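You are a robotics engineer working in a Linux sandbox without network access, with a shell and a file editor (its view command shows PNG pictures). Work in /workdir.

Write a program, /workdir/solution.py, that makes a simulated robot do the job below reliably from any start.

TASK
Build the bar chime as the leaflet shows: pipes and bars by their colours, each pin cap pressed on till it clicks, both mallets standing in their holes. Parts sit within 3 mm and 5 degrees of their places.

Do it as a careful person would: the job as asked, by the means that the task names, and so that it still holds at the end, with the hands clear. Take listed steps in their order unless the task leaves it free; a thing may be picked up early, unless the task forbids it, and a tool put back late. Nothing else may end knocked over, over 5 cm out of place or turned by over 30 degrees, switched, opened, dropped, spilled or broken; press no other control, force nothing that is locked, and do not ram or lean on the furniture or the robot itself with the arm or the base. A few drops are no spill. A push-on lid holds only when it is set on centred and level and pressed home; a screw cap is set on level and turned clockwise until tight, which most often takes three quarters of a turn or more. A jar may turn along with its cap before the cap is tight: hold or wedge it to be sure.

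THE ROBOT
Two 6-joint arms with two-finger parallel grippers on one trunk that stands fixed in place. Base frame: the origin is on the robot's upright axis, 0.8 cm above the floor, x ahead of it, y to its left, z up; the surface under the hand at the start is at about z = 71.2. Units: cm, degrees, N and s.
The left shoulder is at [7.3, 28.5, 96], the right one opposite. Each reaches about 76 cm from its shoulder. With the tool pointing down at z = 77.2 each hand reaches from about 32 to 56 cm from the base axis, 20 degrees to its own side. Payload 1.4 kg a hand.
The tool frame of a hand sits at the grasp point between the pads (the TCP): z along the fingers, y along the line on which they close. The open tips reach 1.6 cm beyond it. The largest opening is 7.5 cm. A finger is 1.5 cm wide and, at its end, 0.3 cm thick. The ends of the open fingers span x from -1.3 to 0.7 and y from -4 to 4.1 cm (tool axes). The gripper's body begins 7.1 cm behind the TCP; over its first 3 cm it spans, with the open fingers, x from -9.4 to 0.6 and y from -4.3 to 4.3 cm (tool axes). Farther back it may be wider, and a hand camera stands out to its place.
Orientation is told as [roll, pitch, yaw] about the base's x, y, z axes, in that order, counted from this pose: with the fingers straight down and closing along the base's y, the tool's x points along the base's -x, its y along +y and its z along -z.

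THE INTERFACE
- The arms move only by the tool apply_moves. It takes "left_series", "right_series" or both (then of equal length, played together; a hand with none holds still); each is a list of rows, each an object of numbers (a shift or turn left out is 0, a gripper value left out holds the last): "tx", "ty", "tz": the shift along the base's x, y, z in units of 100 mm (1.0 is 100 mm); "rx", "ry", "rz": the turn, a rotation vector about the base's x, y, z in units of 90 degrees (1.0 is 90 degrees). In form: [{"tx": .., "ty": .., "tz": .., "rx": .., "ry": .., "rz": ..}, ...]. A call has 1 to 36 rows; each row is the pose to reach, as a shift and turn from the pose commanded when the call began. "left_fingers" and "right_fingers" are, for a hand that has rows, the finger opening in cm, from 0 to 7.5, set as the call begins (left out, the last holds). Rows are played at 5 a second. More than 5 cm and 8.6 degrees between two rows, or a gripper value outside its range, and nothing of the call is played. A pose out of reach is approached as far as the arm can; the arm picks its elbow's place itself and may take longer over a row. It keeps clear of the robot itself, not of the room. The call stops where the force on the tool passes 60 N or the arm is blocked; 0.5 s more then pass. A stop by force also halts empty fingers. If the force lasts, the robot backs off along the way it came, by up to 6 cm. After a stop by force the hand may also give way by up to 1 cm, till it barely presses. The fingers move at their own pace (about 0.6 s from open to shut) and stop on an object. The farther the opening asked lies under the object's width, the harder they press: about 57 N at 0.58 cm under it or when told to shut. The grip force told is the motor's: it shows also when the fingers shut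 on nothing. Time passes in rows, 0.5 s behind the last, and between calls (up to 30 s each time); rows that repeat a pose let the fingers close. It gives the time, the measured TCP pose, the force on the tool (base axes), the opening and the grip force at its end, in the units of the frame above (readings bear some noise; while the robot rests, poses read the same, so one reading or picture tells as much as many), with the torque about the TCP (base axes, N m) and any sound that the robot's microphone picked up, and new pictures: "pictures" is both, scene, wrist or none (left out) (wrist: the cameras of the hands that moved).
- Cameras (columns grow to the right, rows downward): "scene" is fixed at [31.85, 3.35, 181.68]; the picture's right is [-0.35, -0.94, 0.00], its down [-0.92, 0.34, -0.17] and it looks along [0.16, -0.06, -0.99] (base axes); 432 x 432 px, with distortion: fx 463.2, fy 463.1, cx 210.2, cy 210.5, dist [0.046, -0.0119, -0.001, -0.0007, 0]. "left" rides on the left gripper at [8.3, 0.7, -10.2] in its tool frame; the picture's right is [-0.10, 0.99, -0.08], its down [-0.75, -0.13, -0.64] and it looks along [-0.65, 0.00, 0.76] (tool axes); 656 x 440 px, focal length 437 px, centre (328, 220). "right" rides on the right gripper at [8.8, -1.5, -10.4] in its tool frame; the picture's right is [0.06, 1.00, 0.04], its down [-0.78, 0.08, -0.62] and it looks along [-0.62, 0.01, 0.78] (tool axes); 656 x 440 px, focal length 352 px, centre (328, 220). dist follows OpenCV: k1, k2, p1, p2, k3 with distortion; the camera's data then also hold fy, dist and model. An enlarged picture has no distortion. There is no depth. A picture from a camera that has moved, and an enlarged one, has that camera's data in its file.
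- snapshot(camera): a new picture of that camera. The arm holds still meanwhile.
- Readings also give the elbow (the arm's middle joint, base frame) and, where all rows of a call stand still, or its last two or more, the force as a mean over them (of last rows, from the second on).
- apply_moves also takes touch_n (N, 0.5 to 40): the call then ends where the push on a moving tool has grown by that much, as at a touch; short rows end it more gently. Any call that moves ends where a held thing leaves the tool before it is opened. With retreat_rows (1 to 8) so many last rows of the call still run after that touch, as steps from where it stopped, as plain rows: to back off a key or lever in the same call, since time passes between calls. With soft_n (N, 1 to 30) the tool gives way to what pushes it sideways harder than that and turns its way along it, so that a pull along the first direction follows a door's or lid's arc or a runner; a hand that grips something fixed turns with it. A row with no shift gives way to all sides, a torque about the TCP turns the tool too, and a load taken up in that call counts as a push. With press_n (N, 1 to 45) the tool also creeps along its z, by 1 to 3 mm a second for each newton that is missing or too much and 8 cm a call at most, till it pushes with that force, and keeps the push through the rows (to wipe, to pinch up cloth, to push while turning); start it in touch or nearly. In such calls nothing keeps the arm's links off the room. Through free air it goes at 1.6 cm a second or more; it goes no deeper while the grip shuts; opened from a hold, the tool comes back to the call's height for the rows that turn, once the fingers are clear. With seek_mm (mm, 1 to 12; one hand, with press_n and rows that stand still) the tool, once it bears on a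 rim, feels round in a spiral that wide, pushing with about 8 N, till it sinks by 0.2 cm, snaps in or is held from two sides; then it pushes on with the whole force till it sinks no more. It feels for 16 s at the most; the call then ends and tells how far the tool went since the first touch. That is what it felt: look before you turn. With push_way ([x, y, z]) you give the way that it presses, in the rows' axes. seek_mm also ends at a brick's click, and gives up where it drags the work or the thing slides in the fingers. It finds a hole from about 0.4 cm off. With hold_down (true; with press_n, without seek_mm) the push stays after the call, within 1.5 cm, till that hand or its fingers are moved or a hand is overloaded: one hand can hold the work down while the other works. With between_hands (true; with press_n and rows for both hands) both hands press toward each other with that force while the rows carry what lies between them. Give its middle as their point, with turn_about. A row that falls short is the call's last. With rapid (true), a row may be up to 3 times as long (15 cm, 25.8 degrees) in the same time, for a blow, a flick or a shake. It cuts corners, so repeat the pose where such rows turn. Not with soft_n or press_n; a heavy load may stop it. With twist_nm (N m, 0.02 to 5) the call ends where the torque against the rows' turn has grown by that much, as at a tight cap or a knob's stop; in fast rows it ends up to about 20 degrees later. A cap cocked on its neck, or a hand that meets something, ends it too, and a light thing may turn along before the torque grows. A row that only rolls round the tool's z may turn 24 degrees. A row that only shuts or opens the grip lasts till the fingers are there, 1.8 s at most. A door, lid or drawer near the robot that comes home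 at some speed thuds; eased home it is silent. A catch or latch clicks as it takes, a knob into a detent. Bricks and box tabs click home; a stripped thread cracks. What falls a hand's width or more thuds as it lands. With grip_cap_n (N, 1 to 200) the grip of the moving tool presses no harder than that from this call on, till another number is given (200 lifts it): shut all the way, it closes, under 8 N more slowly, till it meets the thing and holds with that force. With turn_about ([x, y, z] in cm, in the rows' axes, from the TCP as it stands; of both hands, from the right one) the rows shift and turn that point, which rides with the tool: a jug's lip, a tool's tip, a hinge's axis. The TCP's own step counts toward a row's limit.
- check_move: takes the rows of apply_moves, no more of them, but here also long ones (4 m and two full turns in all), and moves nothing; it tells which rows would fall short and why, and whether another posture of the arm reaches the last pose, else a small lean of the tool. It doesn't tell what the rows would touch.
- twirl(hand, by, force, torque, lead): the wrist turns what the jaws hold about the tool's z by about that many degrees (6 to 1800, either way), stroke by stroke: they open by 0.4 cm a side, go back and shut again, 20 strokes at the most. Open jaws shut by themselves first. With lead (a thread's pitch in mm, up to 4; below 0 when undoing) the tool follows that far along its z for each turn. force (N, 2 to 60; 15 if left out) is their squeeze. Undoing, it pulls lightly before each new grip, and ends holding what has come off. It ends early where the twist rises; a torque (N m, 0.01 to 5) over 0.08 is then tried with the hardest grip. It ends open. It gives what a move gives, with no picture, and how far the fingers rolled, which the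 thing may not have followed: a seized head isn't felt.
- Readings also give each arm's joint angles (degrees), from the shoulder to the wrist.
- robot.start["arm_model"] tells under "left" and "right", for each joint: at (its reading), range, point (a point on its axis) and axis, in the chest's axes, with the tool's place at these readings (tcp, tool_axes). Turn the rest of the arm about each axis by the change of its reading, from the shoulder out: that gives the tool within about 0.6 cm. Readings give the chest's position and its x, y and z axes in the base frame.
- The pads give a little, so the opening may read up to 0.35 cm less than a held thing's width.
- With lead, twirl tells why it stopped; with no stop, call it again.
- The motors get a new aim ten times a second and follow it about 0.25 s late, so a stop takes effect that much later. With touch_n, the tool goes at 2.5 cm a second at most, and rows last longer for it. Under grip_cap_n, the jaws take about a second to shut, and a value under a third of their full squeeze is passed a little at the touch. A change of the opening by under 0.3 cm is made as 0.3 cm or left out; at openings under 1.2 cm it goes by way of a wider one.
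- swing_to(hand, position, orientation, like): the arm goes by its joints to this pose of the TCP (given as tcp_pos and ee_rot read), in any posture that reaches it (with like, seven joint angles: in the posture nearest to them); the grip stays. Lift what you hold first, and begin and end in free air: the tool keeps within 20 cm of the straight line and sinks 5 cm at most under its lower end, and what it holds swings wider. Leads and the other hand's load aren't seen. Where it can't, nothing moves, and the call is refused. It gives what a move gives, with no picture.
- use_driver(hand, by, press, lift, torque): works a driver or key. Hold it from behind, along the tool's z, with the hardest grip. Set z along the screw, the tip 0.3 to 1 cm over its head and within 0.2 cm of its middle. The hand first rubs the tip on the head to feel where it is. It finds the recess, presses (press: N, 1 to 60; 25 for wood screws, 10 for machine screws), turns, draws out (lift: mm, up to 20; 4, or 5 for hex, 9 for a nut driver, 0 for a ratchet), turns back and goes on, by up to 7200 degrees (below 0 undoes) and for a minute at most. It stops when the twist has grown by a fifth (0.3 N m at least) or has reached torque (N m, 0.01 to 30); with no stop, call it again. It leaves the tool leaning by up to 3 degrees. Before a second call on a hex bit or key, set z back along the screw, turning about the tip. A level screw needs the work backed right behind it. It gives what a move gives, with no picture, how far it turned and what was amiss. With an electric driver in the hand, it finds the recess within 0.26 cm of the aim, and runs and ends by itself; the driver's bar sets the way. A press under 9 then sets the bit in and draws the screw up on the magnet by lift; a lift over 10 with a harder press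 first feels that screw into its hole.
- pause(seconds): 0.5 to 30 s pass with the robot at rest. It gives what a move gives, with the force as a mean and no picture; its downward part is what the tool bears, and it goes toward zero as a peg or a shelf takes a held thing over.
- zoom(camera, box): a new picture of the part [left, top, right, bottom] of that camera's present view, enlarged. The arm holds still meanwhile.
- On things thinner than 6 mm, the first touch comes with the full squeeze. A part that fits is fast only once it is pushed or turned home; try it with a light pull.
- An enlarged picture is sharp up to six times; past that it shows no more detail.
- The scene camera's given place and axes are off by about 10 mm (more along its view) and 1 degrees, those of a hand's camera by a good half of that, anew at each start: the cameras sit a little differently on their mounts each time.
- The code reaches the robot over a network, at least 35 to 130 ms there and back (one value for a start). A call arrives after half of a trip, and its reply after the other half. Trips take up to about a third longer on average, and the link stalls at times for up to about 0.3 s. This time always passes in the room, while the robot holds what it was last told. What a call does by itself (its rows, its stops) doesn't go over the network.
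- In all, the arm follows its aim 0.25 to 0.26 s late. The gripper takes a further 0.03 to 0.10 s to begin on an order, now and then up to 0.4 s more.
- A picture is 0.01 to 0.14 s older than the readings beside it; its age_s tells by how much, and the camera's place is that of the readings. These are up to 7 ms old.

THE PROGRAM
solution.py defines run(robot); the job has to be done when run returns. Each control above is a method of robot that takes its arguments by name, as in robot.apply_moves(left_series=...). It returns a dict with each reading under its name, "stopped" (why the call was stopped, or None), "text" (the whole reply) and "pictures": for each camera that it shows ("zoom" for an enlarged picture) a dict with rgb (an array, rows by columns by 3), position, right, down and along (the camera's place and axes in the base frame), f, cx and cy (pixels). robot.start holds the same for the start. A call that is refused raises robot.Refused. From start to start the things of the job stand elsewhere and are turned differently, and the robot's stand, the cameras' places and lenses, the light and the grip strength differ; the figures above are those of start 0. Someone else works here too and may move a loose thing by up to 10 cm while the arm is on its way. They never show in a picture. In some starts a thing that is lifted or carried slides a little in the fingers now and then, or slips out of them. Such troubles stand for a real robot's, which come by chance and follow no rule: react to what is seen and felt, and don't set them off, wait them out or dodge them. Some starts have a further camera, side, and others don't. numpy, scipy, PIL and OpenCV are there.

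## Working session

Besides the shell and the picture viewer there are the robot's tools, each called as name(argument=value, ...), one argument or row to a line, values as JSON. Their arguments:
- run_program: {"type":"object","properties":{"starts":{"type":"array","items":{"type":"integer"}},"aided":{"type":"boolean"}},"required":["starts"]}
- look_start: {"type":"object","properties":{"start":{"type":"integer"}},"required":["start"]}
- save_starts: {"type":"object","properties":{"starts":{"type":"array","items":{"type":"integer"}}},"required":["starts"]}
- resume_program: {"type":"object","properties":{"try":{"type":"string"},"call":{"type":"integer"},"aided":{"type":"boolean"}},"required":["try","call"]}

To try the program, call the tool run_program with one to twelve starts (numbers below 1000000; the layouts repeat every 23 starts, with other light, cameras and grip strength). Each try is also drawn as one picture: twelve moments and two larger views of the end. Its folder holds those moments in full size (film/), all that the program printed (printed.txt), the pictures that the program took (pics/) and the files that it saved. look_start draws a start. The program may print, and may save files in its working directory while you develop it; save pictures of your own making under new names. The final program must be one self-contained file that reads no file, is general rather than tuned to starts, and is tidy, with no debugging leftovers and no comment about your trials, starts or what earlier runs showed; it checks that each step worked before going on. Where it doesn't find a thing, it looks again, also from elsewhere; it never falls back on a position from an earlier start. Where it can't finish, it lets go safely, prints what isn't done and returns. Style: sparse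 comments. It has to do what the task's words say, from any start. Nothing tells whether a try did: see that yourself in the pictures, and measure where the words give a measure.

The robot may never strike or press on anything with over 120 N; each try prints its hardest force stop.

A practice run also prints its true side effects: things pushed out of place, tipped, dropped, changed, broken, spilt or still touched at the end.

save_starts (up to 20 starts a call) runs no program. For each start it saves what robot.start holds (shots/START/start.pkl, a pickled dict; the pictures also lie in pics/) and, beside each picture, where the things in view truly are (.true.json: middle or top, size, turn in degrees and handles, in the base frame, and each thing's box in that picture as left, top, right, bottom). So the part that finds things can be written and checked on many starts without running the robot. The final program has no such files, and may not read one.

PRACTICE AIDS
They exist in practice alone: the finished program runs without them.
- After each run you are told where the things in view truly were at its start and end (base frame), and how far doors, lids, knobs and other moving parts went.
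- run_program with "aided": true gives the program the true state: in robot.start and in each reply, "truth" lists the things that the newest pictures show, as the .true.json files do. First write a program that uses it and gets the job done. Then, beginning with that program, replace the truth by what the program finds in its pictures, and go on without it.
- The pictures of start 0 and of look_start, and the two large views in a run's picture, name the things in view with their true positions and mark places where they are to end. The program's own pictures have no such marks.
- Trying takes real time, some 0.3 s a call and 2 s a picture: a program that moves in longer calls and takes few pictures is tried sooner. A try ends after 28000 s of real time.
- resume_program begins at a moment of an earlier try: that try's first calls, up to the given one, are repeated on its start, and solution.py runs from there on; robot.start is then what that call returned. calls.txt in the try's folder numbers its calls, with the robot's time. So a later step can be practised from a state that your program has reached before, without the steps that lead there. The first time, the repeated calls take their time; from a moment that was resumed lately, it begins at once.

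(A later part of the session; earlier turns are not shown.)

```bash
cd /workdir && cat src/1_vis.py src/2_kit.py
```

```text
import functools
import itertools
from collections import namedtuple
from contextlib import suppress

import cv2
import numpy as np
from scipy.linalg import block_diag
from scipy.optimize import least_squares, linear_sum_assignment
from scipy.sparse.csgraph import dijkstra
from scipy.spatial import ConvexHull
from scipy.spatial.distance import cdist
from scipy.spatial.transform import Rotation

UP = np.array([0.0, 0.0, 1.0])
BACKDROP = (170, 170, 175)
DIM = 12.0


# ---------------------------------------------------------------- geometry

def unit(v):
    v = np.asarray(v, float)
    return v / np.maximum(np.linalg.norm(v, axis=-1, keepdims=True), 1e-12)


def pose(p=(0, 0, 0), R=None):
    T = np.eye(4)
    T[:3, 3] = p
    if R is not None:
        T[:3, :3] = R
    return T


def turn(rotvec_deg):
    return Rotation.from_rotvec(np.array(rotvec_deg, float), degrees=True).as_matrix()


def rotvec(R):
    return Rotation.from_matrix(np.array(R[:3, :3])).as_rotvec(degrees=True)


def inv(T):
    return pose(-T[:3, :3].T @ T[:3, 3], T[:3, :3].T)


def carry(T, points):
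    return np.asarray(points, float) @ T[:3, :3].T + T[:3, 3]


def nudged(T, step):
    """T shifted by step[:3] (cm) and turned about its own origin by step[3:] (degrees)."""
    return pose(T[:3, 3] + step[:3], turn(step[3:]) @ T[:3, :3])


def offset(A, B):
    """The step that nudges B onto A."""
    return np.r_[A[:3, 3] - B[:3, 3], rotvec(A[:3, :3] @ B[:3, :3].T)]


def raised(T, height):
    lifted = T.copy()
    lifted[..., 2, 3] += height
    return lifted


def swing(a, b):
    """The smallest turn (a rotation vector in degrees) from direction a to direction b."""
    axis = np.cross(a, b)
    return unit(axis + [1e-9, 0, 0]) * np.degrees(np.arctan2(np.linalg.norm(axis), np.dot(a, b)))


def spun(T, angle):
    return T @ pose(R=turn((0, 0, angle)))


# ---------------------------------------------------------------- pictures

class View:
    """A picture with its camera; T is the camera's pose (right, down, along)."""

    def __init__(self, picture):
        self.rgb = np.asarray(picture["rgb"], np.float32)
        u, _, v = np.linalg.svd(np.array([picture[k] for k in ("right", "down", "along")], float).T)
        self.told = pose(picture["position"], u @ v)
        self.T = self.told
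        self.f = float(picture["f"])
        self.centre = np.array([picture["cx"], picture["cy"]], float) - 0.5
        self.size = np.array(self.rgb.shape[1::-1])
        self.tint, self.gain = 0j, 1.0
        if picture.get("dist") is not None:
            lens = np.array([[self.f, 0, self.centre[0]], [0, self.f, self.centre[1]], [0, 0, 1]])
            raw = lens.copy()
            raw[1, 1] = picture.get("fy", self.f)
            self.rgb = cv2.undistort(self.rgb, raw, np.array(picture["dist"], float), None, lens)

    def project(self, points):
        q = (np.asarray(points, float) - self.T[:3, 3]) @ self.T[:3, :3]
        return q[..., :2] / np.maximum(q[..., 2:], 1e-3) * self.f + self.centre

    def rays(self, pixels):
        x = (np.asarray(pixels, float) - self.centre) / self.f
        return unit(np.concatenate([x, np.ones_like(x[..., :1])], -1) @ self.T[:3, :3].T)

    def on_level(self, pixels, z):
        d = self.rays(pixels)
        return self.T[:3, 3] + d * (z - self.T[2, 3]) / d[..., 2:]

    def shifted(self, T, shift):
        """T moved so that it shows so many pixels farther on, on its level rather than up or down."""
        eye, ray, weights = self.T[:3, 3], self.rays(self.project(T[:3, 3]) + shift), np.array([1, 1, 10])
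        return pose(eye + ray * ((T[:3, 3] - eye) @ (weights * ray)) / (ray @ (weights * ray)), T[:3, :3])

    def inside(self, pixels, margin=3):
        return ((pixels > margin) & (pixels < self.size - 1 - margin)).all(-1)

    def slope(self, corner, cells, shrink):
        """The direction of the colour change in a shrunk window of the picture (3 along x, 3 along y)."""
        window = cv2.warpAffine(self.rgb, np.c_[np.eye(2), -corner], tuple(cells * shrink),
                                flags=cv2.INTER_NEAREST, borderMode=cv2.BORDER_REPLICATE)
        small = np.log(cv2.GaussianBlur(cv2.resize(window, tuple(cells), interpolation=cv2.INTER_AREA), (0, 0), 0.8) + DIM)
        g = np.concatenate([cv2.Sobel(small, -1, 1, 0), cv2.Sobel(small, -1, 0, 1)], 2) / 8
        return g / (np.linalg.norm(g, axis=2, keepdims=True) + 0.04)

    def scale(self, point):
        """Pixels per cm at this point."""
        return self.f / max((point - self.T[:3, 3]) @ self.T[:3, 2], 1.0)

    def sample(self, pixels):
        grid = np.asarray(pixels, np.float32)
        flat = grid.reshape(len(grid), -1, 2)
        out = cv2.remap(self.rgb, flat[..., 0], flat[..., 1], cv2.INTER_LINEAR, borderMode=cv2.BORDER_REPLICATE)
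        return out.reshape(grid.shape[:-1] + (3,))

    def tint_at(self, pixels):
        """The mean colour at these pixels, without the picture's own cast."""
        return np.mean(chroma(self.sample(np.atleast_2d(pixels)))) - self.tint

    def sharpen(self, tiles):
        """Enlarges the picture and lays enlarged tiles into it, matched to its colours."""
        gain = tiles[0].f / self.f
        coarse = cv2.resize(self.rgb, None, fx=gain, fy=gain, interpolation=cv2.INTER_LINEAR)
        self.rgb, self.f, self.centre = coarse.copy(), tiles[0].f, (self.centre + 0.5) * gain - 0.5
        self.size = np.array(coarse.shape[1::-1])
        for tile in tiles:
            k = self.f / tile.f
            laid = cv2.warpAffine(np.dstack([tile.rgb, np.ones_like(tile.rgb[..., 0])]),
                                  np.c_[k * np.eye(2), self.centre - k * tile.centre], tuple(self.size))
            covered = laid[..., 3] > 0.99
            fine = laid[covered, :3]
            self.rgb[covered] = fine * np.median((coarse[covered] + 1) / (fine + 1), axis=0)


def chroma(rgb):
    """Colour without brightness, as a complex number whose angle is the hue."""
    return np.log(np.asarray(rgb, np.float32) + DIM) @ (np.exp(2j * np.pi * np.arange(3) / 3) / 1.225)


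def hue_gap(tint, rgb):
    return np.abs(np.angle(tint * np.conj(chroma(rgb))))


def grain(rgb, floor):
    """The way the edges run at each pixel, as a complex number with twice the angle of their normal."""
    light = np.log(cv2.GaussianBlur(rgb, (0, 0), 0.7) + DIM)
    slope = (cv2.Sobel(light, -1, 1, 0) + 1j * cv2.Sobel(light, -1, 0, 1)) / 8
    return np.mean(slope ** 2, axis=2) / (np.mean(abs(slope) ** 2, axis=2) + floor ** 2)


# ---------------------------------------------------------------- shapes

class Solid:
    """A convex shape in its body's axes, held as planes for ray casting."""

    rounding = 0.0

    def __init__(self, corners, colour, drawn=True):
        self.corners = np.asarray(corners, float)
        self.colour = np.array(colour, float)
        self.drawn = drawn
        self.planes = np.unique(ConvexHull(self.corners).equations.round(6), axis=0)
        self.middle = (self.corners.min(0) + self.corners.max(0)) / 2
        self.half = self.corners.max(0) - self.middle
        self.radius = np.linalg.norm(self.corners - self.middle, axis=1).max()

    def faces(self, eye, points):
        """Which points of its surface are not hidden by the shape itself."""
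        front = self.planes[self.planes[:, :3] @ eye + self.planes[:, 3] > 0]
        return (points @ front[:, :3].T + front[:, 3] > -0.04).any(1)

    def hit(self, eye, rays):
        """Distance along each ray (inf where it misses) and the normal there."""
        slope = rays @ self.planes[:, :3].T
        slope[np.abs(slope) < 1e-9] = 1e-9
        t = -(self.planes[:, :3] @ eye + self.planes[:, 3]) / slope
        entry = np.where(slope < 0, t, -np.inf)
        near, far = entry.max(1), np.where(slope > 0, t, np.inf).min(1)
        return np.where((near < far) & (near > 0), near, np.inf), self.planes[entry.argmax(1), :3]


def line_samples(a, b, step):
    n = int(np.clip(np.linalg.norm(b - a) / step, 1, 40))
    return a + np.outer((np.arange(n) + 0.5) / n, b - a), np.tile(unit(b - a), (n, 1))


def ring_samples(centre, u, v, step):
    n = int(np.clip(2 * np.pi * np.linalg.norm(u) / step, 10, 60))
    a = np.arange(n)[:, None] * 2 * np.pi / n
    return centre + np.cos(a) * u + np.sin(a) * v, unit(np.cos(a) * v - np.sin(a) * u)


class Block(Solid):
    """A six-sided shape, its corners ordered by x, then y, then z."""

    def outline(self, eye, step):
        return [line_samples(self.corners[i], self.corners[i | bit], step)
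                for i in range(8) for bit in (1, 2, 4) if not i & bit]


class Box(Block):
    def __init__(self, x, y, length, width, bottom, top, colour, drawn=True):
        super().__init__([(x + i * length / 2, y + j * width / 2, z)
                          for i in (-1, 1) for j in (-1, 1) for z in (bottom, top)], colour, drawn)


class Round(Solid):
    """An upright cylinder or cone stump; a very flat one stands for a hole or a mark."""

    def __init__(self, x, y, radius, bottom, top, colour, top_radius=None, drawn=True):
        self.ends = [(np.array([x, y, bottom]), radius), (np.array([x, y, top]), top_radius or radius)]
        self.rounding = radius
        a = np.arange(24) * np.pi / 12
        ring = np.c_[np.cos(a), np.sin(a), 0 * a]
        super().__init__(np.vstack([c + r * ring for c, r in self.ends]), colour, drawn)

    def outline(self, eye, step):
        (low, r0), (high, r1) = self.ends
        rings = [ring_samples(c, np.array([r, 0, 0]), np.array([0, r, 0]), step) for c, r in self.ends]
        if high[2] - low[2] < 0.04:
            return rings[1:]
        e = eye - low
        ratio = (r0 + (r1 - r0) * e[2] / (high[2] - low[2])) / max(np.hypot(e[0], e[1]), 1e-6)
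        if abs(ratio) < 1:
            for side in (-1, 1):
                a = np.arctan2(e[1], e[0]) + side * np.arccos(ratio)
                out = np.array([np.cos(a), np.sin(a), 0])
                rings.append(line_samples(low + r0 * out, high + r1 * out, step))
        return rings


class Ball:
    drawn = True

    def __init__(self, z, radius, colour):
        self.middle, self.radius, self.colour = np.array([0, 0, z]), radius, np.array(colour, float)
        self.half, self.rounding = np.full(3, radius), radius

    def faces(self, eye, points):
        return np.ones(len(points), bool)

    def hit(self, eye, rays):
        along = rays @ (self.middle - eye)
        gap = along ** 2 - np.sum((self.middle - eye) ** 2) + self.radius ** 2
        t = along - np.sqrt(np.maximum(gap, 0))
        return np.where((gap > 0) & (t > 0), t, np.inf), unit(eye + t[:, None] * rays - self.middle)

    def outline(self, eye, step):
        d = eye - self.middle
        k = min(self.radius ** 2 / (d @ d), 0.99)
        u = unit(np.cross(d, [0.3, 0.9, 0.1])) * self.radius * np.sqrt(1 - k)
        return [ring_samples(self.middle + k * d, u, np.cross(unit(d), u), step)]


class Body:
    def __init__(self, solids, T=None):
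        self.solids, self.T = solids, T
        self.low = np.min([s.middle - s.half for s in solids], axis=0)
        self.high = np.max([s.middle + s.half for s in solids], axis=0)

    def gaps(self, centres, radii, most):
        """How far each of these spheres stays from the body, counted up to most."""
        local = carry(inv(self.T), centres.reshape(-1, 3))
        radii = np.broadcast_to(radii, centres.shape[:-1]).ravel()
        gaps, near = np.full(len(local), float(most)), np.arange(len(local))
        for k in (2, 1, 0):
            along = local[near, k]
            near = near[np.maximum(self.low[k] - along, along - self.high[k]) < radii[near] + most]
        local, radii = local[near], radii[near]
        for solid in self.solids if len(near) else ():
            if solid.half[2] > 0.02:
                x, y, z = (np.abs(local - solid.middle) - solid.half).T
                level = beyond(x + solid.rounding, y + solid.rounding) - solid.rounding
                gaps[near] = np.minimum(gaps[near], beyond(level, z) - radii)
        return gaps.reshape(centres.shape[:-1])


def beyond(a, b):
    """The signed distance from a corner, given the distances from its two sides."""
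    return np.where((a > 0) & (b > 0), np.sqrt(a * a + b * b), np.maximum(a, b))


def cast(view, pixels, bodies):
    """What each pixel shows: distance, id of the solid and its rough colour."""
    rays = view.rays(pixels)
    depth, owner = np.full(len(rays), np.inf), np.zeros(len(rays), np.int64)
    colour = np.tile(np.array(BACKDROP, float), (len(rays), 1))
    for body in bodies:
        eye, local = carry(inv(body.T), view.T[:3, 3]), rays @ body.T[:3, :3]
        for solid in body.solids:
            d = solid.middle - eye
            near = np.flatnonzero(d @ d - (local @ d) ** 2 < solid.radius ** 2)
            if len(near):
                t, normal = solid.hit(eye, local[near])
                first = t < depth[near]
                k = near[first]
                depth[k], owner[k] = t[first], id(solid)
                colour[k] = np.outer(0.55 + 0.45 * np.maximum(normal[first] @ body.T[2, :3], 0), solid.colour)
    return depth, owner, colour


class Edges:
    """The visible edge points of one body in one view, with the colour step expected across each."""

    def __init__(self, view, body, others, spacing=5.0, limit=900):
        self.view, self.body = view, body
        eye = carry(inv(body.T), view.T[:3, 3])
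        points, tangents, owner = [], [], []
        for solid in body.solids:
            if solid.drawn:
                p, t = map(np.vstack, zip(*solid.outline(eye, spacing * np.linalg.norm(solid.middle - eye) / view.f)))
                front = solid.faces(eye, p)
                points.append(p[front])
                tangents.append(t[front])
                owner.append(np.full(front.sum(), id(solid)))
        self.points, self.tangents, self.owner = np.vstack(points), np.vstack(tangents), np.concatenate(owner)
        self.keep(view.inside(self.pixels()))
        pixels, normals = self.pixels(), self.normals()
        bodies = [body] + [b for b in others if b is not body]
        n = len(pixels)
        depth, owner, colour = cast(view, np.vstack([pixels - 1.6 * normals, pixels + 1.6 * normals]), bodies)
        depth, owner, colour = depth.reshape(2, n), owner.reshape(2, n), colour.reshape(2, n, 3)
        distance = np.linalg.norm(self.points - eye, axis=1)
        slack = 0.05 + 7 * distance / view.f
        step = np.log(colour[1] + DIM) - np.log(colour[0] + DIM)
        own = owner == self.owner
        size = np.linalg.norm(step, axis=1)
        grey = (owner[0] != owner[1]) & (size < 1.5) & (abs(chroma(colour)) < 0.12).all(0)
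        chosen = np.flatnonzero(own.any(0) & (own | (depth > distance - slack)).all(0) & (grey | (size > 0.1)))
        chosen = chosen[np.linspace(0, len(chosen) - 1, min(limit, len(chosen))).astype(int)]
        self.keep(chosen)
        self.step, self.grey = unit(step[chosen]), grey[chosen]

    def keep(self, which):
< truncated lines 354-409 >
...x, y = np.moveaxis(((pixels + 0.5) // shrink).clip(0, cells - 1).astype(int), -1, 0)
        along = np.einsum("pnc,nc->pn", self.view.slope(np.zeros(2), cells, shrink)[y, x], self.expected_slopes())
        return np.sum(np.maximum(along, 0) ** 2, axis=1)

    def best_shift(self, reach, shrink):
        """The picture shift (pixels) at which the edges agree best with the picture, and how well."""
        n = int(np.ceil(reach / shrink))
        pixels = self.pixels()
        shown = self.view.inside(pixels, 0)
        if not shown.any():
            return np.zeros(2), 0.0
        corner = np.floor(pixels[shown].min(0)) - (n + 2) * shrink
        cells = ((pixels[shown] - corner + 0.5) // shrink).astype(int)
        slope = self.view.slope(corner, cells.max(0) + n + 3, shrink)
        score = np.zeros((2 * n + 1, 2 * n + 1), np.float32)
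        for (x, y), w in zip(cells, self.expected_slopes()[shown]):
            score += np.maximum(slope[y - n:y + n + 1, x - n:x + n + 1] @ w, 0) ** 2
        y, x = np.unravel_index(score.argmax(), score.shape) if score.any() else (n, n)
        return shrink * np.array([x - n, y - n], float), float(score.max()) / len(pixels)

    def best_run(self, field, reach):
        """The picture shift at which the most edge runs with the field's grain, and how much of it (cm)."""
        pixels, n = self.pixels(), int(reach)
        lengths = 7.5 / np.exp(-cdist(pixels, pixels) ** 2 / 18).sum(1) / self.view.scale(self.body.T[:3, 3])
        field, score = np.pad(field, n), np.zeros((2 * n + 1, 2 * n + 1))
        for (x, y), way, length in zip(pixels.round().astype(int), (self.normals() @ [1, -1j]) ** 2, lengths):
            score += length * ((field[y:y + 2 * n + 1, x:x + 2 * n + 1] * way).real - 0.1)
        y, x = np.unravel_index(score.argmax(), score.shape)
        return np.array([x - n, y - n], float), score.max()


def support(edge_sets):
    """The share of the expected edge points that the pictures bear out, and their number."""
    count = sum(len(e.points) for e in edge_sets)
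    return sum(e.support() * len(e.points) for e in edge_sets) / max(count, 1), count


class Unknown:
    """A pose to be fitted, shared by some bodies or views; spread is its covariance beforehand."""

    def __init__(self, things, spread):
        self.things, self.prior, self.firmness = things, things[0].T, np.linalg.inv(spread)
        if getattr(things[0], "is_round", False):  # its spin doesn't show, so it is held
            self.firmness[3:, 3:] += 100 * np.outer(self.prior[:3, 2], self.prior[:3, 2])

    @property
    def T(self):
        return self.things[0].T

    def put(self, T):
        for thing in self.things:
            thing.T = T

    def effect(self, edges, points, slopes):
        sign = (edges.body in self.things) - (edges.view in self.things)
        return sign * np.c_[slopes, np.radians(np.cross(points - self.T[:3, 3], slopes))]


def refine(unknowns, make_edges, reaches):
    """Moves bodies and views till the edges fit; gives the last edges and the covariance."""
    firmness = block_diag(*[u.firmness for u in unknowns])
    for reach in reaches:
        edge_sets = make_edges()
        for edges in edge_sets:
            edges.match(reach)
        for _ in range(3):
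            H, g = firmness, firmness @ np.concatenate([offset(u.T, u.prior) for u in unknowns])
            for edges in edge_sets:
                points, slopes = edges.gradients()
                J, e = np.hstack([u.effect(edges, points, slopes) for u in unknowns]), edges.errors()
                w = edges.weight / (1 + (e / (0.4 + reach / 4)) ** 2) / (0.5 + reach / 4) ** 2
                H, g = H + J.T @ (J * w[:, None]), g + J.T @ (w * e)
            for u, step in zip(unknowns, np.linalg.solve(H, -g).reshape(-1, 6)):
                u.put(nudged(u.T, step))
    return edge_sets, np.linalg.inv(H)


def loose(shift, angle):
    """A pose covariance from standard deviations in cm and degrees."""
    return np.diag(np.r_[np.ones(3) * shift, np.ones(3) * angle] ** 2)


def aim_roughly(view, body, others, reach, turns=(0,), zooms=(0,)):
    """Turns the view's camera so that the body falls about where the picture shows it."""
    edges, start = Edges(view, body, others, limit=300), view.T
    if len(edges.points) < 20:
        return
    distance = np.linalg.norm(carry(body.T, edges.points).mean(0) - start[:3, 3])
    tries = []
    for angle in turns:
        for zoom in zooms:
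            view.T = nudged(start, np.r_[start[:3, 2] * zoom * distance, start[:3, 2] * angle])
            shift, score = edges.best_shift(reach, 3)
            middle = edges.pixels().mean(0)
            tries.append((score, nudged(view.T, np.r_[0, 0, 0, swing(view.rays(middle + shift), view.rays(middle))])))
    view.T = max(tries, key=lambda t: t[0])[1]


# ---------------------------------------------------------------- the kit (cm, at scale 1)

COLOURS = ("red", "orange", "yellow", "green", "blue", "purple")
PAINT = ((200, 49, 42), (235, 112, 45), (230, 200, 55), (60, 150, 70), (55, 80, 180), (122, 60, 180))
VIVID = (0.45, 0.55, 0.45, 0.3, 0.22, 0.2)
WOOD, BROWN, STEEL, FELT = (225, 180, 135), (165, 85, 65), (150, 150, 155), (105, 130, 110)
WHITE, SHADE, BLACK = (235, 230, 230), (45, 40, 35), (30, 30, 30)

FRAME_SIZE = (12.96, 29.32, 7.79)
WALL, PITCH, PAD_TOP, NEAR_PIN, FAR_PIN = 2.283, 4.1, 1.476, 1.83, 1.24
PIN_X = (5.259, 4.968, 4.680, 4.316, 4.054, 3.736)
MALLET_HOLE, CAP_GAP = (4.935, 13.535), 0.15
MAT, RAIL, STAND = 1.33, 0.89, 2.87
STANDS = ((-0.96, -23.84), (-0.96, -32.41))
PIPE_HEIGHTS = (7.33, 6.47, 5.71, 4.76, 4.18, 3.43)
BAR_LENGTHS = (19.03, 18.01, 16.95, 15.61, 14.67, 13.52)
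ROUGH_DECK_Z = 80.6
CELL = 0.125


def frame_solids(s):
    """The frame about the middle of its deck: x towards the mallet holes, y towards red."""
    width, length, height = np.array(FRAME_SIZE) * s
    solids = [Box(0, 0, width, length - 2 * WALL * s, -0.74 * s, 0, WOOD)]
    for side in (1, -1):
        solids.append(Box(0, side * (length - WALL * s) / 2, width, WALL * s, -height, 0, BROWN))
        solids.append(Round(MALLET_HOLE[0] * s, side * MALLET_HOLE[1] * s, 0.435 * s, -0.01, 0.005, SHADE))
    for i, paint in enumerate(PAINT):
        y, top = (2.5 - i) * PITCH * s, PAD_TOP * s
        solids.append(Round(0, y, 1.2 * s, -0.01, 0.005, SHADE))
        for x, pin in ((-PIN_X[i] * s, NEAR_PIN * s), (PIN_X[i] * s, FAR_PIN * s)):
            solids += [Box(x, y, 1.1 * s, 2.44 * s, 0, 1.319 * s, BROWN),
                       Box(x, y, 1.1 * s, 2.44 * s, 1.319 * s, top, paint),
                       Round(x, y, 0.227 * s, top, top + pin - 0.12 * s, STEEL)]
    return solids


def board_solids(s):
    """The mat that holds the frame, with its cleats, rails and stands, in the frame's axes."""
    z = -FRAME_SIZE[2] * s
    strips = [(x, 28.44, 0.9, 20.96, RAIL) for x in (-8.57, -18.11)]
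    for side in (1, -1):
        strips += [(-16.68, side * 4.77, 9.08, 0.9, RAIL), (side * 7.01, 0, 0.89, 23.43, 0.71),
                   (0, side * 15.23, 8.98, 0.89, 0.71)]
    return ([Box(-7.81 * s, 0, 30.87 * s, 81.99 * s, z - MAT * s, z, FELT)]
            + [Box(x * s, y * s, a * s, b * s, z, z + h * s, WOOD) for x, y, a, b, h in strips]
            + [Round(x * s, y * s, 1.29 * s, z, z + STAND * s, WOOD) for x, y in STANDS])


def room_solids(s):
    """The table, and the space kept free for the leaflet and the side walls, in the frame's axes."""
    z = -(FRAME_SIZE[2] + MAT) * s
    return ([Box(0, 0, 200, 300, z - 20, z, BACKDROP, False), Box(35, 0, 30, 70, z, z + 45, WHITE, False)]
            + [Box(0, y, 300, 40, z, z + 100, BACKDROP, False) for y in (-81, 81)])


def find_frame(view):
    """The frame's rough pose: a drawing of it from above is matched against the flattened picture."""
    cell = 0.3
    xs, ys = np.meshgrid(np.arange(-24, 25) * cell, np.arange(-51, 52) * cell, indexing="ij")
    above = View(dict(rgb=np.zeros((1, 1, 3)), position=(0, 0, 500), right=(1, 0, 0), down=(0, -1, 0),
                      along=(0, 0, -1), f=500, cx=0, cy=0))
    drawn = [Body(frame_solids(1) + [Box(0, 0, 40, 40, -9, -8, FELT)], pose())]
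    pattern = cast(above, above.project(np.c_[xs.ravel(), ys.ravel(), 0 * xs.ravel()]), drawn)[2]

    def tints(rgb):
        light = np.log(cv2.GaussianBlur(rgb.astype(np.float32), (0, 0), 0.8) + DIM)
        return light - 0.6 * light.mean(2, keepdims=True)

    pattern = tints(pattern.reshape(xs.shape + (3,)))
    steps = np.arange(-190, 191) * cell
    grid = np.stack(np.meshgrid(steps, steps, [0], indexing="ij"), -1)[:, :, 0]
    tries = []
    for yaw in range(-180, 180, 4):
        T = pose((50, 5, ROUGH_DECK_Z), turn((0, 0, yaw)))
        score = cv2.matchTemplate(tints(view.sample(view.project(carry(T, grid)))), pattern, cv2.TM_CCOEFF_NORMED)
        i, j = np.unravel_index(score.argmax(), score.shape)
        tries.append((score[i, j], T @ pose(grid[i + 24, j + 51])))
    return max(tries, key=lambda t: t[0])


def beads(bottom, top, radius):
    """Spheres (x, y, z, radius) along the z axis."""
    return [(0, 0, z, radius) for z in np.linspace(bottom, top, int((top - bottom) / 0.8) + 2)]


class Part(Body):
    """A loose part about the point by which it is gripped; its z is up when it sits in its place.

    width: between the fingers; length: from the origin down to its lower end; bite: how far beyond the TCP
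    the origin is held; seat: its place in the frame's axes; entry: how far it sinks from the first touch to there;
    rests: the ways it can lie, each with the origin's height; spins: the turns about z that change nothing.
    """

    is_round = True
    spins = range(0, 360, 15)
    shifts = (0,)
    tilts = (-45, -35, -25, -12, 0, 10, 18, 25, 32, 39, 45, 52, 60, 70, 90, 125, 140)
    colour = None
    drop = 0.0
    reach = 0.9

    def __init__(self, name, solids, spheres):
        super().__init__(solids)
        self.name, self.spheres, self.done = name, np.array(spheres), False
        self.foot = np.array([0, 0, -self.length])
        choices = list(itertools.product(self.tilts, self.shifts, self.bites))
        self.grips = np.array([pose((shift, 0, 0), facing(0, tilt)) @ pose((0, 0, -bite))
                               for tilt, shift, bite in choices])
        self.grip_costs = np.array([min(abs(tilt - 15) / 32, 1.8) ** 2 + abs(shift) / 6 + 8 * (bite - self.bites[0])
                                    for tilt, shift, bite in choices])

    def mouths(self):
        """Where along the frame's x the part meets its hole or pins, and how far it sinks there."""
        return [(0, self.entry)]

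    def spun_like(self, T):
        """The present pose, turned about its axis to be nearest to T."""
        return min((spun(self.T, angle) for angle in self.spins), key=lambda S: np.linalg.norm(offset(S, T)[3:]))

    def variants(self):
        """The poses that look like the present one from afar."""
        return [self.T]


def lying(lean, height, step):
    return [(turn((0, 0, yaw)) @ turn((0, lean, 0)), height) for yaw in range(0, 360, step)]


class Pipe(Part):
    bites = (0.8,)
    drop = 0.6

    def __init__(self, i, s):
        half, self.length, self.width = 0.55 * s, (PIPE_HEIGHTS[i] - 0.55) * s, 2.76 * s
        solids = [Round(0, 0, 1.14 * s, -self.length, -half, (95, 100, 95)),
                  Round(0, 0, 1.39 * s, -half, half, PAINT[i])]
        for z in (half, -self.length):
            solids += [Round(0, 0, 1.145 * s, z - 0.005, z + 0.005, WHITE),
                       Round(0, 0, s, z - 0.01, z + 0.01, (80, 80, 85))]
        super().__init__(COLOURS[i] + " pipe", solids, beads(1.1 - self.length, -0.5, 1.4 * s))
        self.colour, self.seat, self.entry = i, pose((0, (2.5 - i) * PITCH * s, half)), self.length - half
        self.rests = [(np.eye(3), self.length), (turn((180, 0, 0)), half)] + lying(90 - 14 / self.entry, 1.42 * s, 15)
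        self.set_downs = self.rests[:1] + self.rests[2::4]


class Bar(Part):
    bites = (1.1, 1.35)
    reach = 2.5
    is_round = False
    spins = (0, 180)
    shifts = (0, -2, 2, -3.5, 3.5)
    tilts = (-25, -12, 0, 10, 18, 25, 32, 39)

    def __init__(self, i, s):
        self.length, self.width, self.span = 0.38 * s, 2.465 * s, BAR_LENGTHS[i] * s
        solids = [Box(0, 0, self.span, self.width, -self.length, self.length, PAINT[i])]
        solids += [Round(x * PIN_X[i] * s, 0, 0.36 * s, self.length - 0.005, self.length + 0.005, SHADE)
                   for x in (1, -1)]
        spheres = [(x * (self.span / 2 - 0.3), y * s, 0, self.length)
                   for x in np.linspace(-1, 1, 19) for y in (-0.9, 0, 0.9)]
        super().__init__(COLOURS[i] + " bar", solids, spheres)
        self.colour, self.entry = i, NEAR_PIN * s
        self.seat = pose((0, (2.5 - i) * PITCH * s, PAD_TOP * s + self.length))
        self.rests = lying(0, self.length, 4)[:45]
        self.set_downs = self.rests[::9]
        self.pins = np.array([(-PIN_X[i], NEAR_PIN), (PIN_X[i], FAR_PIN)]) * s

    def mouths(self):
        return self.pins

    def variants(self):
        return [raised(self.T, z) @ pose(R=turn((0, lean, 0))) for z in (-0.8, -0.4, 0, 0.3) for lean in (0, -6, 6)]


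class Cap(Part):
    bites = (1.15, 1.4)
    pushed = 0

    def __init__(self, s):
        self.length, self.width = 0.9 * s, 1.335 * s
        solids = [Round(0, 0, 0.668 * s, -self.length, 0.21 * s, WHITE),
                  Round(0, 0, 0.668 * s, 0.21 * s, 0.435 * s, WHITE, 0.482 * s),
                  Round(0, 0, 0.33 * s, -self.length - 0.005, -self.length + 0.005, WHITE)]
        super().__init__("pin cap", solids, [(0, 0, -0.23 * s, 0.7 * s)])
        self.seat, self.entry = None, (NEAR_PIN - 0.76 - CAP_GAP) * s
        self.rests = [(np.eye(3), self.length), (turn((180, 0, 0)), 0.435 * s)] + lying(90, 0.668 * s, 10)
        self.set_downs = self.rests[:1] + self.rests[2::6]

    def variants(self):
        x, y, z = carry(self.T, self.spheres[0, :3])
        return [pose((x, y, z - self.width / 2 + height), R) for R, height in self.rests]


class Mallet(Part):
    bites = (0.5, 0.85)
    tilts = (-25, -12, 0, 10, 20, 30, 40, 50, 60, 70, 80, 90)

    def __init__(self, s):
        self.length, self.width = 16.1 * s, 2.17 * s
        solids = [Round(0, 0, 0.37 * s, -self.length, -1.02 * s, (215, 160, 105)), Ball(0, 1.08 * s, BLACK)]
        super().__init__("mallet", solids, beads(0.4 - self.length, -1, 0.45 * s) + [(0, 0, 0, 1.08 * s)])
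        self.seat, self.entry = None, STAND * s
        self.in_socket = hinged(loose((0.06, 0.06, 0.3), 3), UP * (self.length - self.entry / 2))
        self.rests = lying(87.5, 1.08 * s, 4)
        self.set_downs = self.rests[::15]

    def leans(self, upright):
        """The ways it may lean in a socket."""
        foot = pose((0, 0, -self.length))
        return [upright @ foot @ pose(R=turn((x, y, 0))) @ inv(foot)
                for x in np.linspace(-3, 3, 5) for y in np.linspace(-3, 3, 5)]
```

```bash
cd /workdir && sed -n 352,412p src/1_vis.py; cat src/4_bench.py
```

```text
    def keep(self, which):
        self.points, self.tangents, self.owner = self.points[which], self.tangents[which], self.owner[which]

    def pixels(self):
        return self.view.project(carry(self.body.T, self.points))

    def normals(self):
        ahead = self.view.project(carry(self.body.T, self.points + 0.01 * self.tangents)) - self.pixels()
        return unit(ahead[:, ::-1] * [1, -1])

    def match(self, reach):
        """Looks along each normal for the edge; sets normal, found (pixels) and weight (0 where none)."""
        pixels, self.normal = self.pixels(), self.normals()
        self.found, self.weight = pixels, np.zeros(len(pixels))
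        if not len(pixels):
            return
        k = np.arange(-int(reach) - 3, int(reach) + 4)
        grid = pixels[:, None] + k[:, None] * self.normal[:, None]
        side = (self.normal[:, ::-1] * [1, -1])[:, None]
        profile = sum(self.view.sample(grid + s * side) for s in (-2, -1, 0, 1, 2)) / 5
        slope = (profile[:, 3:-1] - profile[:, 1:-3]) + 0.5 * (profile[:, 4:] - profile[:, :-4])
        step = np.log(profile[:, 4:] + DIM) - np.log(profile[:, :-4] + DIM)
        size, contrast = np.linalg.norm(slope, axis=2), np.linalg.norm(step, axis=2) * self.view.gain
        agree = np.einsum("nkc,nc->nk", unit(step), self.step)
        agree[self.grey] = np.maximum(agree[self.grey], 0.6)  # grey on grey may be lighter or darker
        score = (contrast / (contrast + 0.15) * np.clip((agree + 0.1) / 0.8, 0, 1) * (contrast > 0.07))[:, 1:-1]
        a, b, c = size[:, :-2], size[:, 1:-1], size[:, 2:]
        score = score * ((b >= a) & (b > c))
        best = (score * np.exp(-0.7 * (k[3:-3] / reach) ** 2)).argmax(1)
        row = np.arange(len(best))
        a, b, c = a[row, best], b[row, best], c[row, best]
        shift = k[3:-3][best] + np.clip(0.5 * (c - a) / np.maximum(2 * b - a - c, 1e-6), -0.5, 0.5)
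        self.found, self.weight = pixels + shift[:, None] * self.normal, score[row, best]

    def errors(self):
        return np.sum((self.pixels() - self.found) * self.normal, axis=1)

    def support(self, within=1.5, which=...):
        borne_out = ((self.weight > 0.25) & (np.abs(self.errors()) < within))[which]
        return float(borne_out.mean()) if len(borne_out) else 0.0

    def gradients(self):
        """The points in the base frame, and how each one's error changes as it moves."""
        points, view = carry(self.body.T, self.points), self.view
        q = (points - view.T[:3, 3]) @ view.T[:3, :3]
        g = np.c_[self.normal, -np.sum(self.normal * q[:, :2], axis=1) / q[:, 2]] * view.f / q[:, 2:]
        return points, g @ view.T[:3, :3].T

    def expected_slopes(self):
        normals = self.normals()
        return np.c_[normals[:, :1] * self.step, normals[:, 1:] * self.step].astype(np.float32)

    def agreement(self, poses, shrink):
        """How well the edges agree with the picture for each of these poses of the body."""
        pixels = self.view.project(self.points @ poses[:, :3, :3].swapaxes(1, 2) + poses[:, None, :3, 3])
        cells = self.view.size // shrink
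        x, y = np.moveaxis(((pixels + 0.5) // shrink).clip(0, cells - 1).astype(int), -1, 0)
        along = np.einsum("pnc,nc->pn", self.view.slope(np.zeros(2), cells, shrink)[y, x], self.expected_slopes())
        return np.sum(np.maximum(along, 0) ** 2, axis=1)



# ---------------------------------------------------------------- what lies where

def hinged(spread, lever):
    """A pose covariance given about a pivot, moved to the point that lies at lever from it."""
    A = np.eye(6)
    A[:3, 3:] = np.radians(np.cross(np.eye(3), lever)).T
    return A @ spread @ A.T


class Bench:
    """The frame, its surroundings and the parts, as far as they have been seen."""

    def __init__(self, T, s):
        self.T, self.s = T, s
        self.frame, self.board, self.room = (Body(f(s), T) for f in (frame_solids, board_solids, room_solids))
        self.plate, self.trunk = Body(trunk_solids()[:1], pose()), Body(trunk_solids(), pose())
        self.deck_z, self.mat_z = T[2, 3], T[2, 3] - FRAME_SIZE[2] * s
        self.pipes, self.bars = [Pipe(i, s) for i in range(6)], [Bar(i, s) for i in range(6)]
        self.caps, self.mallets = [Cap(s) for _ in range(6)], [Mallet(s) for _ in range(2)]
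        self.parts = self.pipes + self.bars + self.caps + self.mallets
        cap, mallet = self.caps[0], self.mallets[0]
        self.pins = [bar.seat @ pose((bar.pins[0, 0], 0, bar.length + CAP_GAP * s + cap.length)) for bar in self.bars]
        self.holes = [pose((MALLET_HOLE[0] * s, side * MALLET_HOLE[1] * s, mallet.length - mallet.entry))
                      for side in (1, -1)]
        self.stands = [pose((x * s, y * s, mallet.length - FRAME_SIZE[2] * s)) for x, y in STANDS]
        self.misses = []
        self.unseen = [Body([Box(-14, 0, 46, 90, -9, 1, FELT, False), Box(-1, -28, 5, 15, -9, 10.5, FELT, False)], T)]

    def next_part(self):
        """The part whose turn it is by the leaflet, with its seat set; None when all are in place."""
        for part in self.pipes + self.bars:
            if not part.done:
                return part
        for kind, seats in ((self.caps, self.pins), (self.mallets, self.holes)):
            left = [part for part in kind if not part.done]
            if left:
                seat = seats[-len(left)]
                part = min((p for p in left if p.T is not None), default=left[0], key=lambda p: (
                    self.times_missed(p, p.T), p.seat is not seat, np.hypot(*offset(p.T, self.T @ seat)[:2])))
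                part.seat = seat
                return part
        return None

    def forget(self):
        """Drops what is known of the loose parts."""
        self.unseen = []
        for part in self.parts:
            if not part.done and not self.on_pin(part):
                part.T, part.seat = None, None if part.colour is None else part.seat

    def shift(self, step):
        """Follows a shift of the board with all that is fitted to it."""
        motion = nudged(self.T, step) @ inv(self.T)
        for body in [self, self.frame, self.board] + [part for part in self.parts if part.done]:
            body.T = motion @ body.T

    def seats(self, part):
        """The poses in which such a part can sit in the frame."""
        return self.T @ (self.pins if isinstance(part, Cap) else self.holes if isinstance(part, Mallet) else [part.seat])

    def at_seat(self, part, point):
        return np.linalg.norm(self.seats(part)[:, :3, 3] - point, axis=1).min() < 0.6

    def on_pin(self, part):
        """Whether the part is a cap that stands on the pin that it is meant for."""
        known = isinstance(part, Cap) and part.T is not None and part.seat is not None
        return known and max(self.off_seat(part)[:2]) < 0.6

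    def off_seat(self, part):
        """How far the part's middle is beside and above its place (cm), and how far it leans (degrees)."""
        shift = (part.T - self.T @ part.seat) @ [0, 0, (part.low[2] + part.high[2]) / 2, 1]
        return np.hypot(*shift[:2]), shift[2], np.linalg.norm(swing(part.T[:3, 2], UP))

    def area(self):
        """Points all over the part of the table where things may lie."""
        return carry(self.T, [(x, y, -8) for x in range(-34, 15, 2) for y in range(-48, 49, 2)])

    def bodies(self, but=None):
        return [self.frame, self.board, self.room, self.plate] + [
            p for p in self.parts if p.T is not None and p is not but]

    def gaps(self, centres, radii, but=None, most=2.0):
        """For sets of spheres, the least gap to each body."""
        bodies = self.bodies(but) + [self.trunk] + self.unseen
        return np.stack([body.gaps(centres, radii, most).min(-1) for body in bodies], -1)

    def lift_off(self, part):
        """The shifts by which a part leaves its place: straight up, but first out from under the robot's base plate."""
        centres = carry(part.T, part.spheres[:, :3])
        if standing_mallet(part) or part.T[2, 3] > self.deck_z:
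            return [UP * max(part.entry + 1.5, RISE)]
        if isinstance(part, Bar):
            shifts = np.outer(np.arange(0, 10, 0.5), part.T[:3, 0] * [1, 1, 0] * np.sign(part.T[0, 0]))
            beside = centres * [1, 1, 0] + self.plate.solids[0].middle + shifts[:, None]
            out = shifts[np.argmax(self.plate.gaps(beside, part.spheres[:, 3], 0.5).min(1))]
            if out.any():
                return [UP * 0.5, out + UP * 0.7, out + UP * RISE]
        return [UP * RISE]

    def off_mat(self, points):
        """How far points lie outside the mat's outline; below 0 inside."""
        mat = self.board.solids[0]
        return (np.abs(carry(inv(self.T), points) - mat.middle) - mat.half)[..., :2].max(-1)

    def resting(self, view, part, pixel, rests):
        """The poses in which a part whose origin shows at this pixel may lie."""
        fitted = [self.frame] + [bar for bar in self.bars if bar.done]
        under = view.T[2, 3] + view.rays(pixel)[2] * cast(view, pixel[None], fitted)[0][0]
        poses = [T for T in self.seats(part) if np.linalg.norm(view.on_level(pixel, T[2, 3]) - T[:3, 3]) < 0.6]
        for R, height in rests:
            if under > self.deck_z - 0.1:
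                levels = [under, self.deck_z + 2.5] if isinstance(part, Bar) else [under]
            elif self.off_mat(view.on_level(pixel, self.mat_z + height)) > 0.3:
                levels = [self.mat_z - MAT * self.s]
            else:
                levels = [self.mat_z + RAIL * self.s * isinstance(part, Bar)]
            poses += [pose(view.on_level(pixel, level + height), R) for level in levels]
        return poses

    def doubt(self, view, part):
        """How far a resting part may be from its guessed pose; only a close view tells its height and lean."""
        if np.linalg.norm(view.T[:3, 3] - part.T[:3, 3]) < 24:
            return loose(0.5, 4) if isinstance(part, (Bar, Mallet)) else loose((0.5, 0.5, 0.15), (0.5, 0.5, 10))
        if standing_mallet(part):
            return hinged(loose(0.15, 3), part.T[:3, 2] * part.length)
        return loose((0.5, 0.5, 0.02), (0.1, 0.1, 10))

    def best_fit(self, view, part, guesses, reach, hands):
        """Fits the likeliest of some guessed poses, each within reach (cm); gives how well it fits and the pose."""
        known, others, ranked, fits = part.T, self.bodies(part) + hands, [], [(0, None)]
        for part.T in guesses:
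            scale = view.scale(part.T[:3, 3])
            edges = Edges(view, part, hands, spacing=3, limit=100)
            shift, score = edges.best_shift(reach * scale, 1 + int(max(reach, 0.6) * scale / 16))
            ranked.append((score + 0.1 * abs(part.T[2, 2]), view.shifted(part.T, shift)))
        for _, part.T in sorted(ranked, key=lambda r: -r[0])[:8]:
            edge_sets, _ = refine([Unknown([part], self.doubt(view, part))],
                                  lambda: [Edges(view, part, others, spacing=3, limit=400)], (8, 5, 3, 2))
            share, count = support(edge_sets)
            if isinstance(part, Bar):  # only the ends and holes tell the bars apart
                share = (share + edge_sets[0].support(2.5, abs(edge_sets[0].tangents[:, 0]) < 0.7)) / 2
            if count > (20 if standing_mallet(part) else 60) and self.plausible(part, part.T):
                fits.append((share, part.T))
                if share > 0.95:
                    break
        part.T = known
        return max(fits, key=lambda f: f[0])

    def fit_cap(self, view, cap, hands):
        """As best_fit, for a close view of a cap, which may be as grey as the table."""
        known, others, ranked, fits = cap.T, self.bodies(cap) + hands, [], [(0, None)]
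        field = grain(view.rgb, 0.006)
        view.rgb, view.gain = cv2.GaussianBlur(view.rgb, (0, 0), 0.8), 3.0

        def merit(length):
            return length / 5 + 0.1 * (cap.T[:3, 2] @ known[:3, 2] > 0.9)

        for cap.T in cap.variants():
            shift, length = Edges(view, cap, hands, spacing=3, limit=150).best_run(field, 55)
            ranked.append((merit(length), view.shifted(cap.T, shift)))
        for _, cap.T in sorted(ranked, key=lambda r: -r[0])[:8]:
            refine([Unknown([cap], self.doubt(view, cap))], lambda: [Edges(view, cap, others, spacing=3)], (4, 3, 3, 2))
            if self.plausible(cap, cap.T):
                fits.append((merit(Edges(view, cap, hands, spacing=2).best_run(field, 0)[1]), cap.T))
        cap.T = known
        return max(fits, key=lambda f: f[0])

    def plausible(self, part, T):
        """Whether the part at T stays out of all else."""
        spheres = part.spheres[-5:] if isinstance(part, Mallet) else part.spheres
        centres, radii = carry(T, spheres[:, :3]), spheres[:, 3]
        ignored = [self.room, self.frame] if self.at_seat(part, T[:3, 3]) else [self.room]
        return all(body.gaps(centres, radii, 0).min() > (-0.9 if body is self.board else -0.6)
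                   for body in self.bodies(part) if body not in ignored)

    def hue_error(self, view, part, T, hands):
        """How far (radians) the picture's hue is from the part's paint, where that should show."""
        solid = next(s for s in part.solids if tuple(s.colour) == PAINT[part.colour])
        box = view.project(carry(T, solid.corners))
        pixels = np.stack(np.meshgrid(*np.linspace(box.min(0), box.max(0), 25).T), -1).reshape(-1, 2)
        owners = cast(view, pixels, [Body(part.solids, T)] + self.bodies() + hands)[1]
        pixels = pixels[view.inside(pixels) & (owners == id(solid))]
        tint = view.tint_at(pixels) if len(pixels) else 0
        return hue_gap(tint, PAINT[part.colour]) if abs(tint) > 0.7 * VIVID[part.colour] else np.pi

    def search(self, view, hands):
        """Looks for the parts whose places aren't known: first upright, then in any way they can lie."""
        xs, ys = np.meshgrid(np.arange(-36, 21, CELL), np.arange(-56, 56, CELL), indexing="ij")
        pixels = view.project(carry(self.T, np.stack([xs, ys, np.full_like(xs, self.mat_z + 1 - self.deck_z)], -1)))
        flat, some = view.sample(pixels), pixels[::12, ::12].reshape(-1, 2)
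        table = some[view.inside(some) & (cast(view, some, self.bodies() + hands)[1] == id(self.room.solids[0]))]
        if len(table) > 30:
            view.tint = chroma(np.median(view.sample(table), axis=0))
        tints = (chroma(flat) - view.tint) * view.inside(pixels)

        def painted_spots(kind):
            spots = np.vstack([pixels[patches(tints, part)] for part in kind])
            again = np.triu(cdist(spots, spots) < 5, 1).any(0)
            return [spot for spot in spots[~again] if not self.known_paint(view, spot)]

        for socket in self.stands + self.holes:
            for mallet in missing(self.mallets)[:1]:
                share, T = self.best_fit(view, mallet, mallet.leans(self.T @ socket), 0.2, hands)
                mallet.T = T if share > 0.6 and self.dark(view, T[:3, 3]) else None
        self.assign(view, self.bars, painted_spots(self.bars), hands)
        self.assign(view, self.pipes, pixels[rings(flat, 1.25, 0.78)], hands, upright=True)
        self.assign(view, self.pipes, painted_spots(self.pipes), hands)
        heads = [spot for spot in pixels[rings(flat, 1.08, 0.7)] if self.dark(view, view.on_level(spot, self.mat_z))]
        self.assign(view, self.mallets, heads, hands)
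        spots = [spot for spot in pixels[rings(flat, 0.68, 0.52)] if self.may_be_cap(view, spot, hands)]
        poses = [self.resting(view, self.caps[0], spot, self.caps[0].rests[:1])[0] for spot in spots]
        for T in sorted(poses, key=lambda T: self.times_missed(self.caps[0], T)):
            for cap in missing(self.caps)[:1]:
                cap.T = T if self.plausible(cap, T) else None

    def dark(self, view, point):
        return view.sample(view.project(point[None])).max() < 0.55 * np.median(view.rgb[::20, ::20])

    def surroundings(self, view, pixel, radius, hands):
        """The pixel and a ring round it (cm), and what the known things put there."""
        turns = np.arange(8) * np.pi / 4
        ring = np.c_[np.cos(turns), np.sin(turns)] * radius * view.scale(view.on_level(pixel, self.mat_z))
        pixels = np.vstack([pixel, pixel + ring])
        return pixels, *cast(view, pixels, self.bodies() + hands)

    def known_paint(self, view, pixel):
        """Whether the colour at this pixel is that of a thing known to be there."""
        drawn = self.surroundings(view, pixel, 0.4, [])[3]
        return ((hue_gap(view.tint_at(pixel), drawn) < 0.55) & (abs(chroma(drawn)) > 0.45)).any()

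    def may_be_cap(self, view, pixel, hands):
        """Whether a round spot is white and stands free on a known surface."""
        pixels, depths, owners, _ = self.surroundings(view, pixel, 0.9, hands)
        grounds = [id(body.solids[0]) for body in [self.room, self.board, self.frame] + self.bars]
        stands = owners[0] in grounds or self.at_seat(self.caps[0], view.on_level(pixel, self.deck_z + self.pins[0][2, 3]))
        rgb = view.sample(pixels)
        return (stands and view.inside(pixels).all() and np.sum(abs(depths - depths[0]) > 3.5) < 3
                and abs(view.tint_at(0.6 * pixel + 0.4 * pixels)) < 0.16
                and rgb[0].mean() > 0.85 * np.median(rgb[1:].mean(1)))

    def times_missed(self, part, T):
        return sum(name == part.name and np.linalg.norm(point - T[:3, 3]) < 1.2 for name, point in self.misses)

    def assign(self, view, kind, spots, hands, upright=False):
        """Gives the missing parts of one kind the poses at these pixels that fit best, all taken together."""
        parts, places, fits = missing(kind), [], {}
        merits = np.zeros((len(parts), len(parts) * len(spots)))
        for (row, part), spot in itertools.product(enumerate(parts), spots):
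            if isinstance(part, Bar) and hue_gap(view.tint_at(spot), PAINT[part.colour]) > 0.6:
                continue
            guesses = self.resting(view, part, spot, part.rests[:1 if upright else None])
            share, T = self.best_fit(view, part, guesses, part.reach, hands)
            if share < (0.45 if upright or isinstance(part, Bar) else 0.58) or upright and self.times_missed(part, T):
                continue
            error = 0 if part.colour is None else self.hue_error(view, part, T, hands)
            merit = (share - 2 * error ** 2) / (1 + self.times_missed(part, T))
            places.append(T[:2, 3])
            column = (cdist(places, places[-1:]) < 1.5).argmax()
            if error < 0.5 and merit > merits[row, column]:
                merits[row, column], fits[row, column] = merit, T
        for cell in sorted(zip(*linear_sum_assignment(merits, maximize=True)), key=lambda cell: -merits[cell]):
            if cell in fits and self.plausible(parts[cell[0]], fits[cell]):
                parts[cell[0]].T = fits[cell]


def standing_mallet(part):
    return isinstance(part, Mallet) and part.T[2, 2] > 0.9


def missing(parts):
    return [part for part in parts if part.T is None]


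def patches(tints, part):
    """The cells of a flattened picture at the middles of the largest patches of the part's paint."""
    mask = (hue_gap(tints, PAINT[part.colour]) < 0.45) & (abs(tints) > VIVID[part.colour])
    _, _, stats, middles = cv2.connectedComponentsWithStats(
        cv2.morphologyEx(mask.astype(np.uint8), cv2.MORPH_CLOSE, np.ones((5, 5))))
    area, extent = stats[1:, 4] * CELL ** 2, stats[1:, 2:4].max(1) * CELL
    area = area * (area > 8 if isinstance(part, Bar) else extent < 6)
    chosen = [k for k in np.argsort(-area)[:7] if area[k] > 0.4]
    return tuple(middles[1:][chosen, ::-1].astype(int).T)


def rings(flat, radius, least):
    """The cells of a flattened picture round which the edges run in a circle, the roundest first."""
    field = grain(flat, 0.02)
    steps = np.arange(-14, 15) * CELL
    around = steps + 1j * steps[:, None]
    ring = abs(abs(around) - radius) < 0.2
    kernel = ring * np.exp(2j * np.angle(around)) / ring.sum()
    roundness = cv2.filter2D(field.real, -1, kernel.real) + cv2.filter2D(field.imag, -1, kernel.imag)
    peaks = (roundness == cv2.dilate(roundness, np.ones((13, 13)))) & (roundness > least)
    return tuple(np.argwhere(peaks)[np.argsort(-roundness[peaks])].T)
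```

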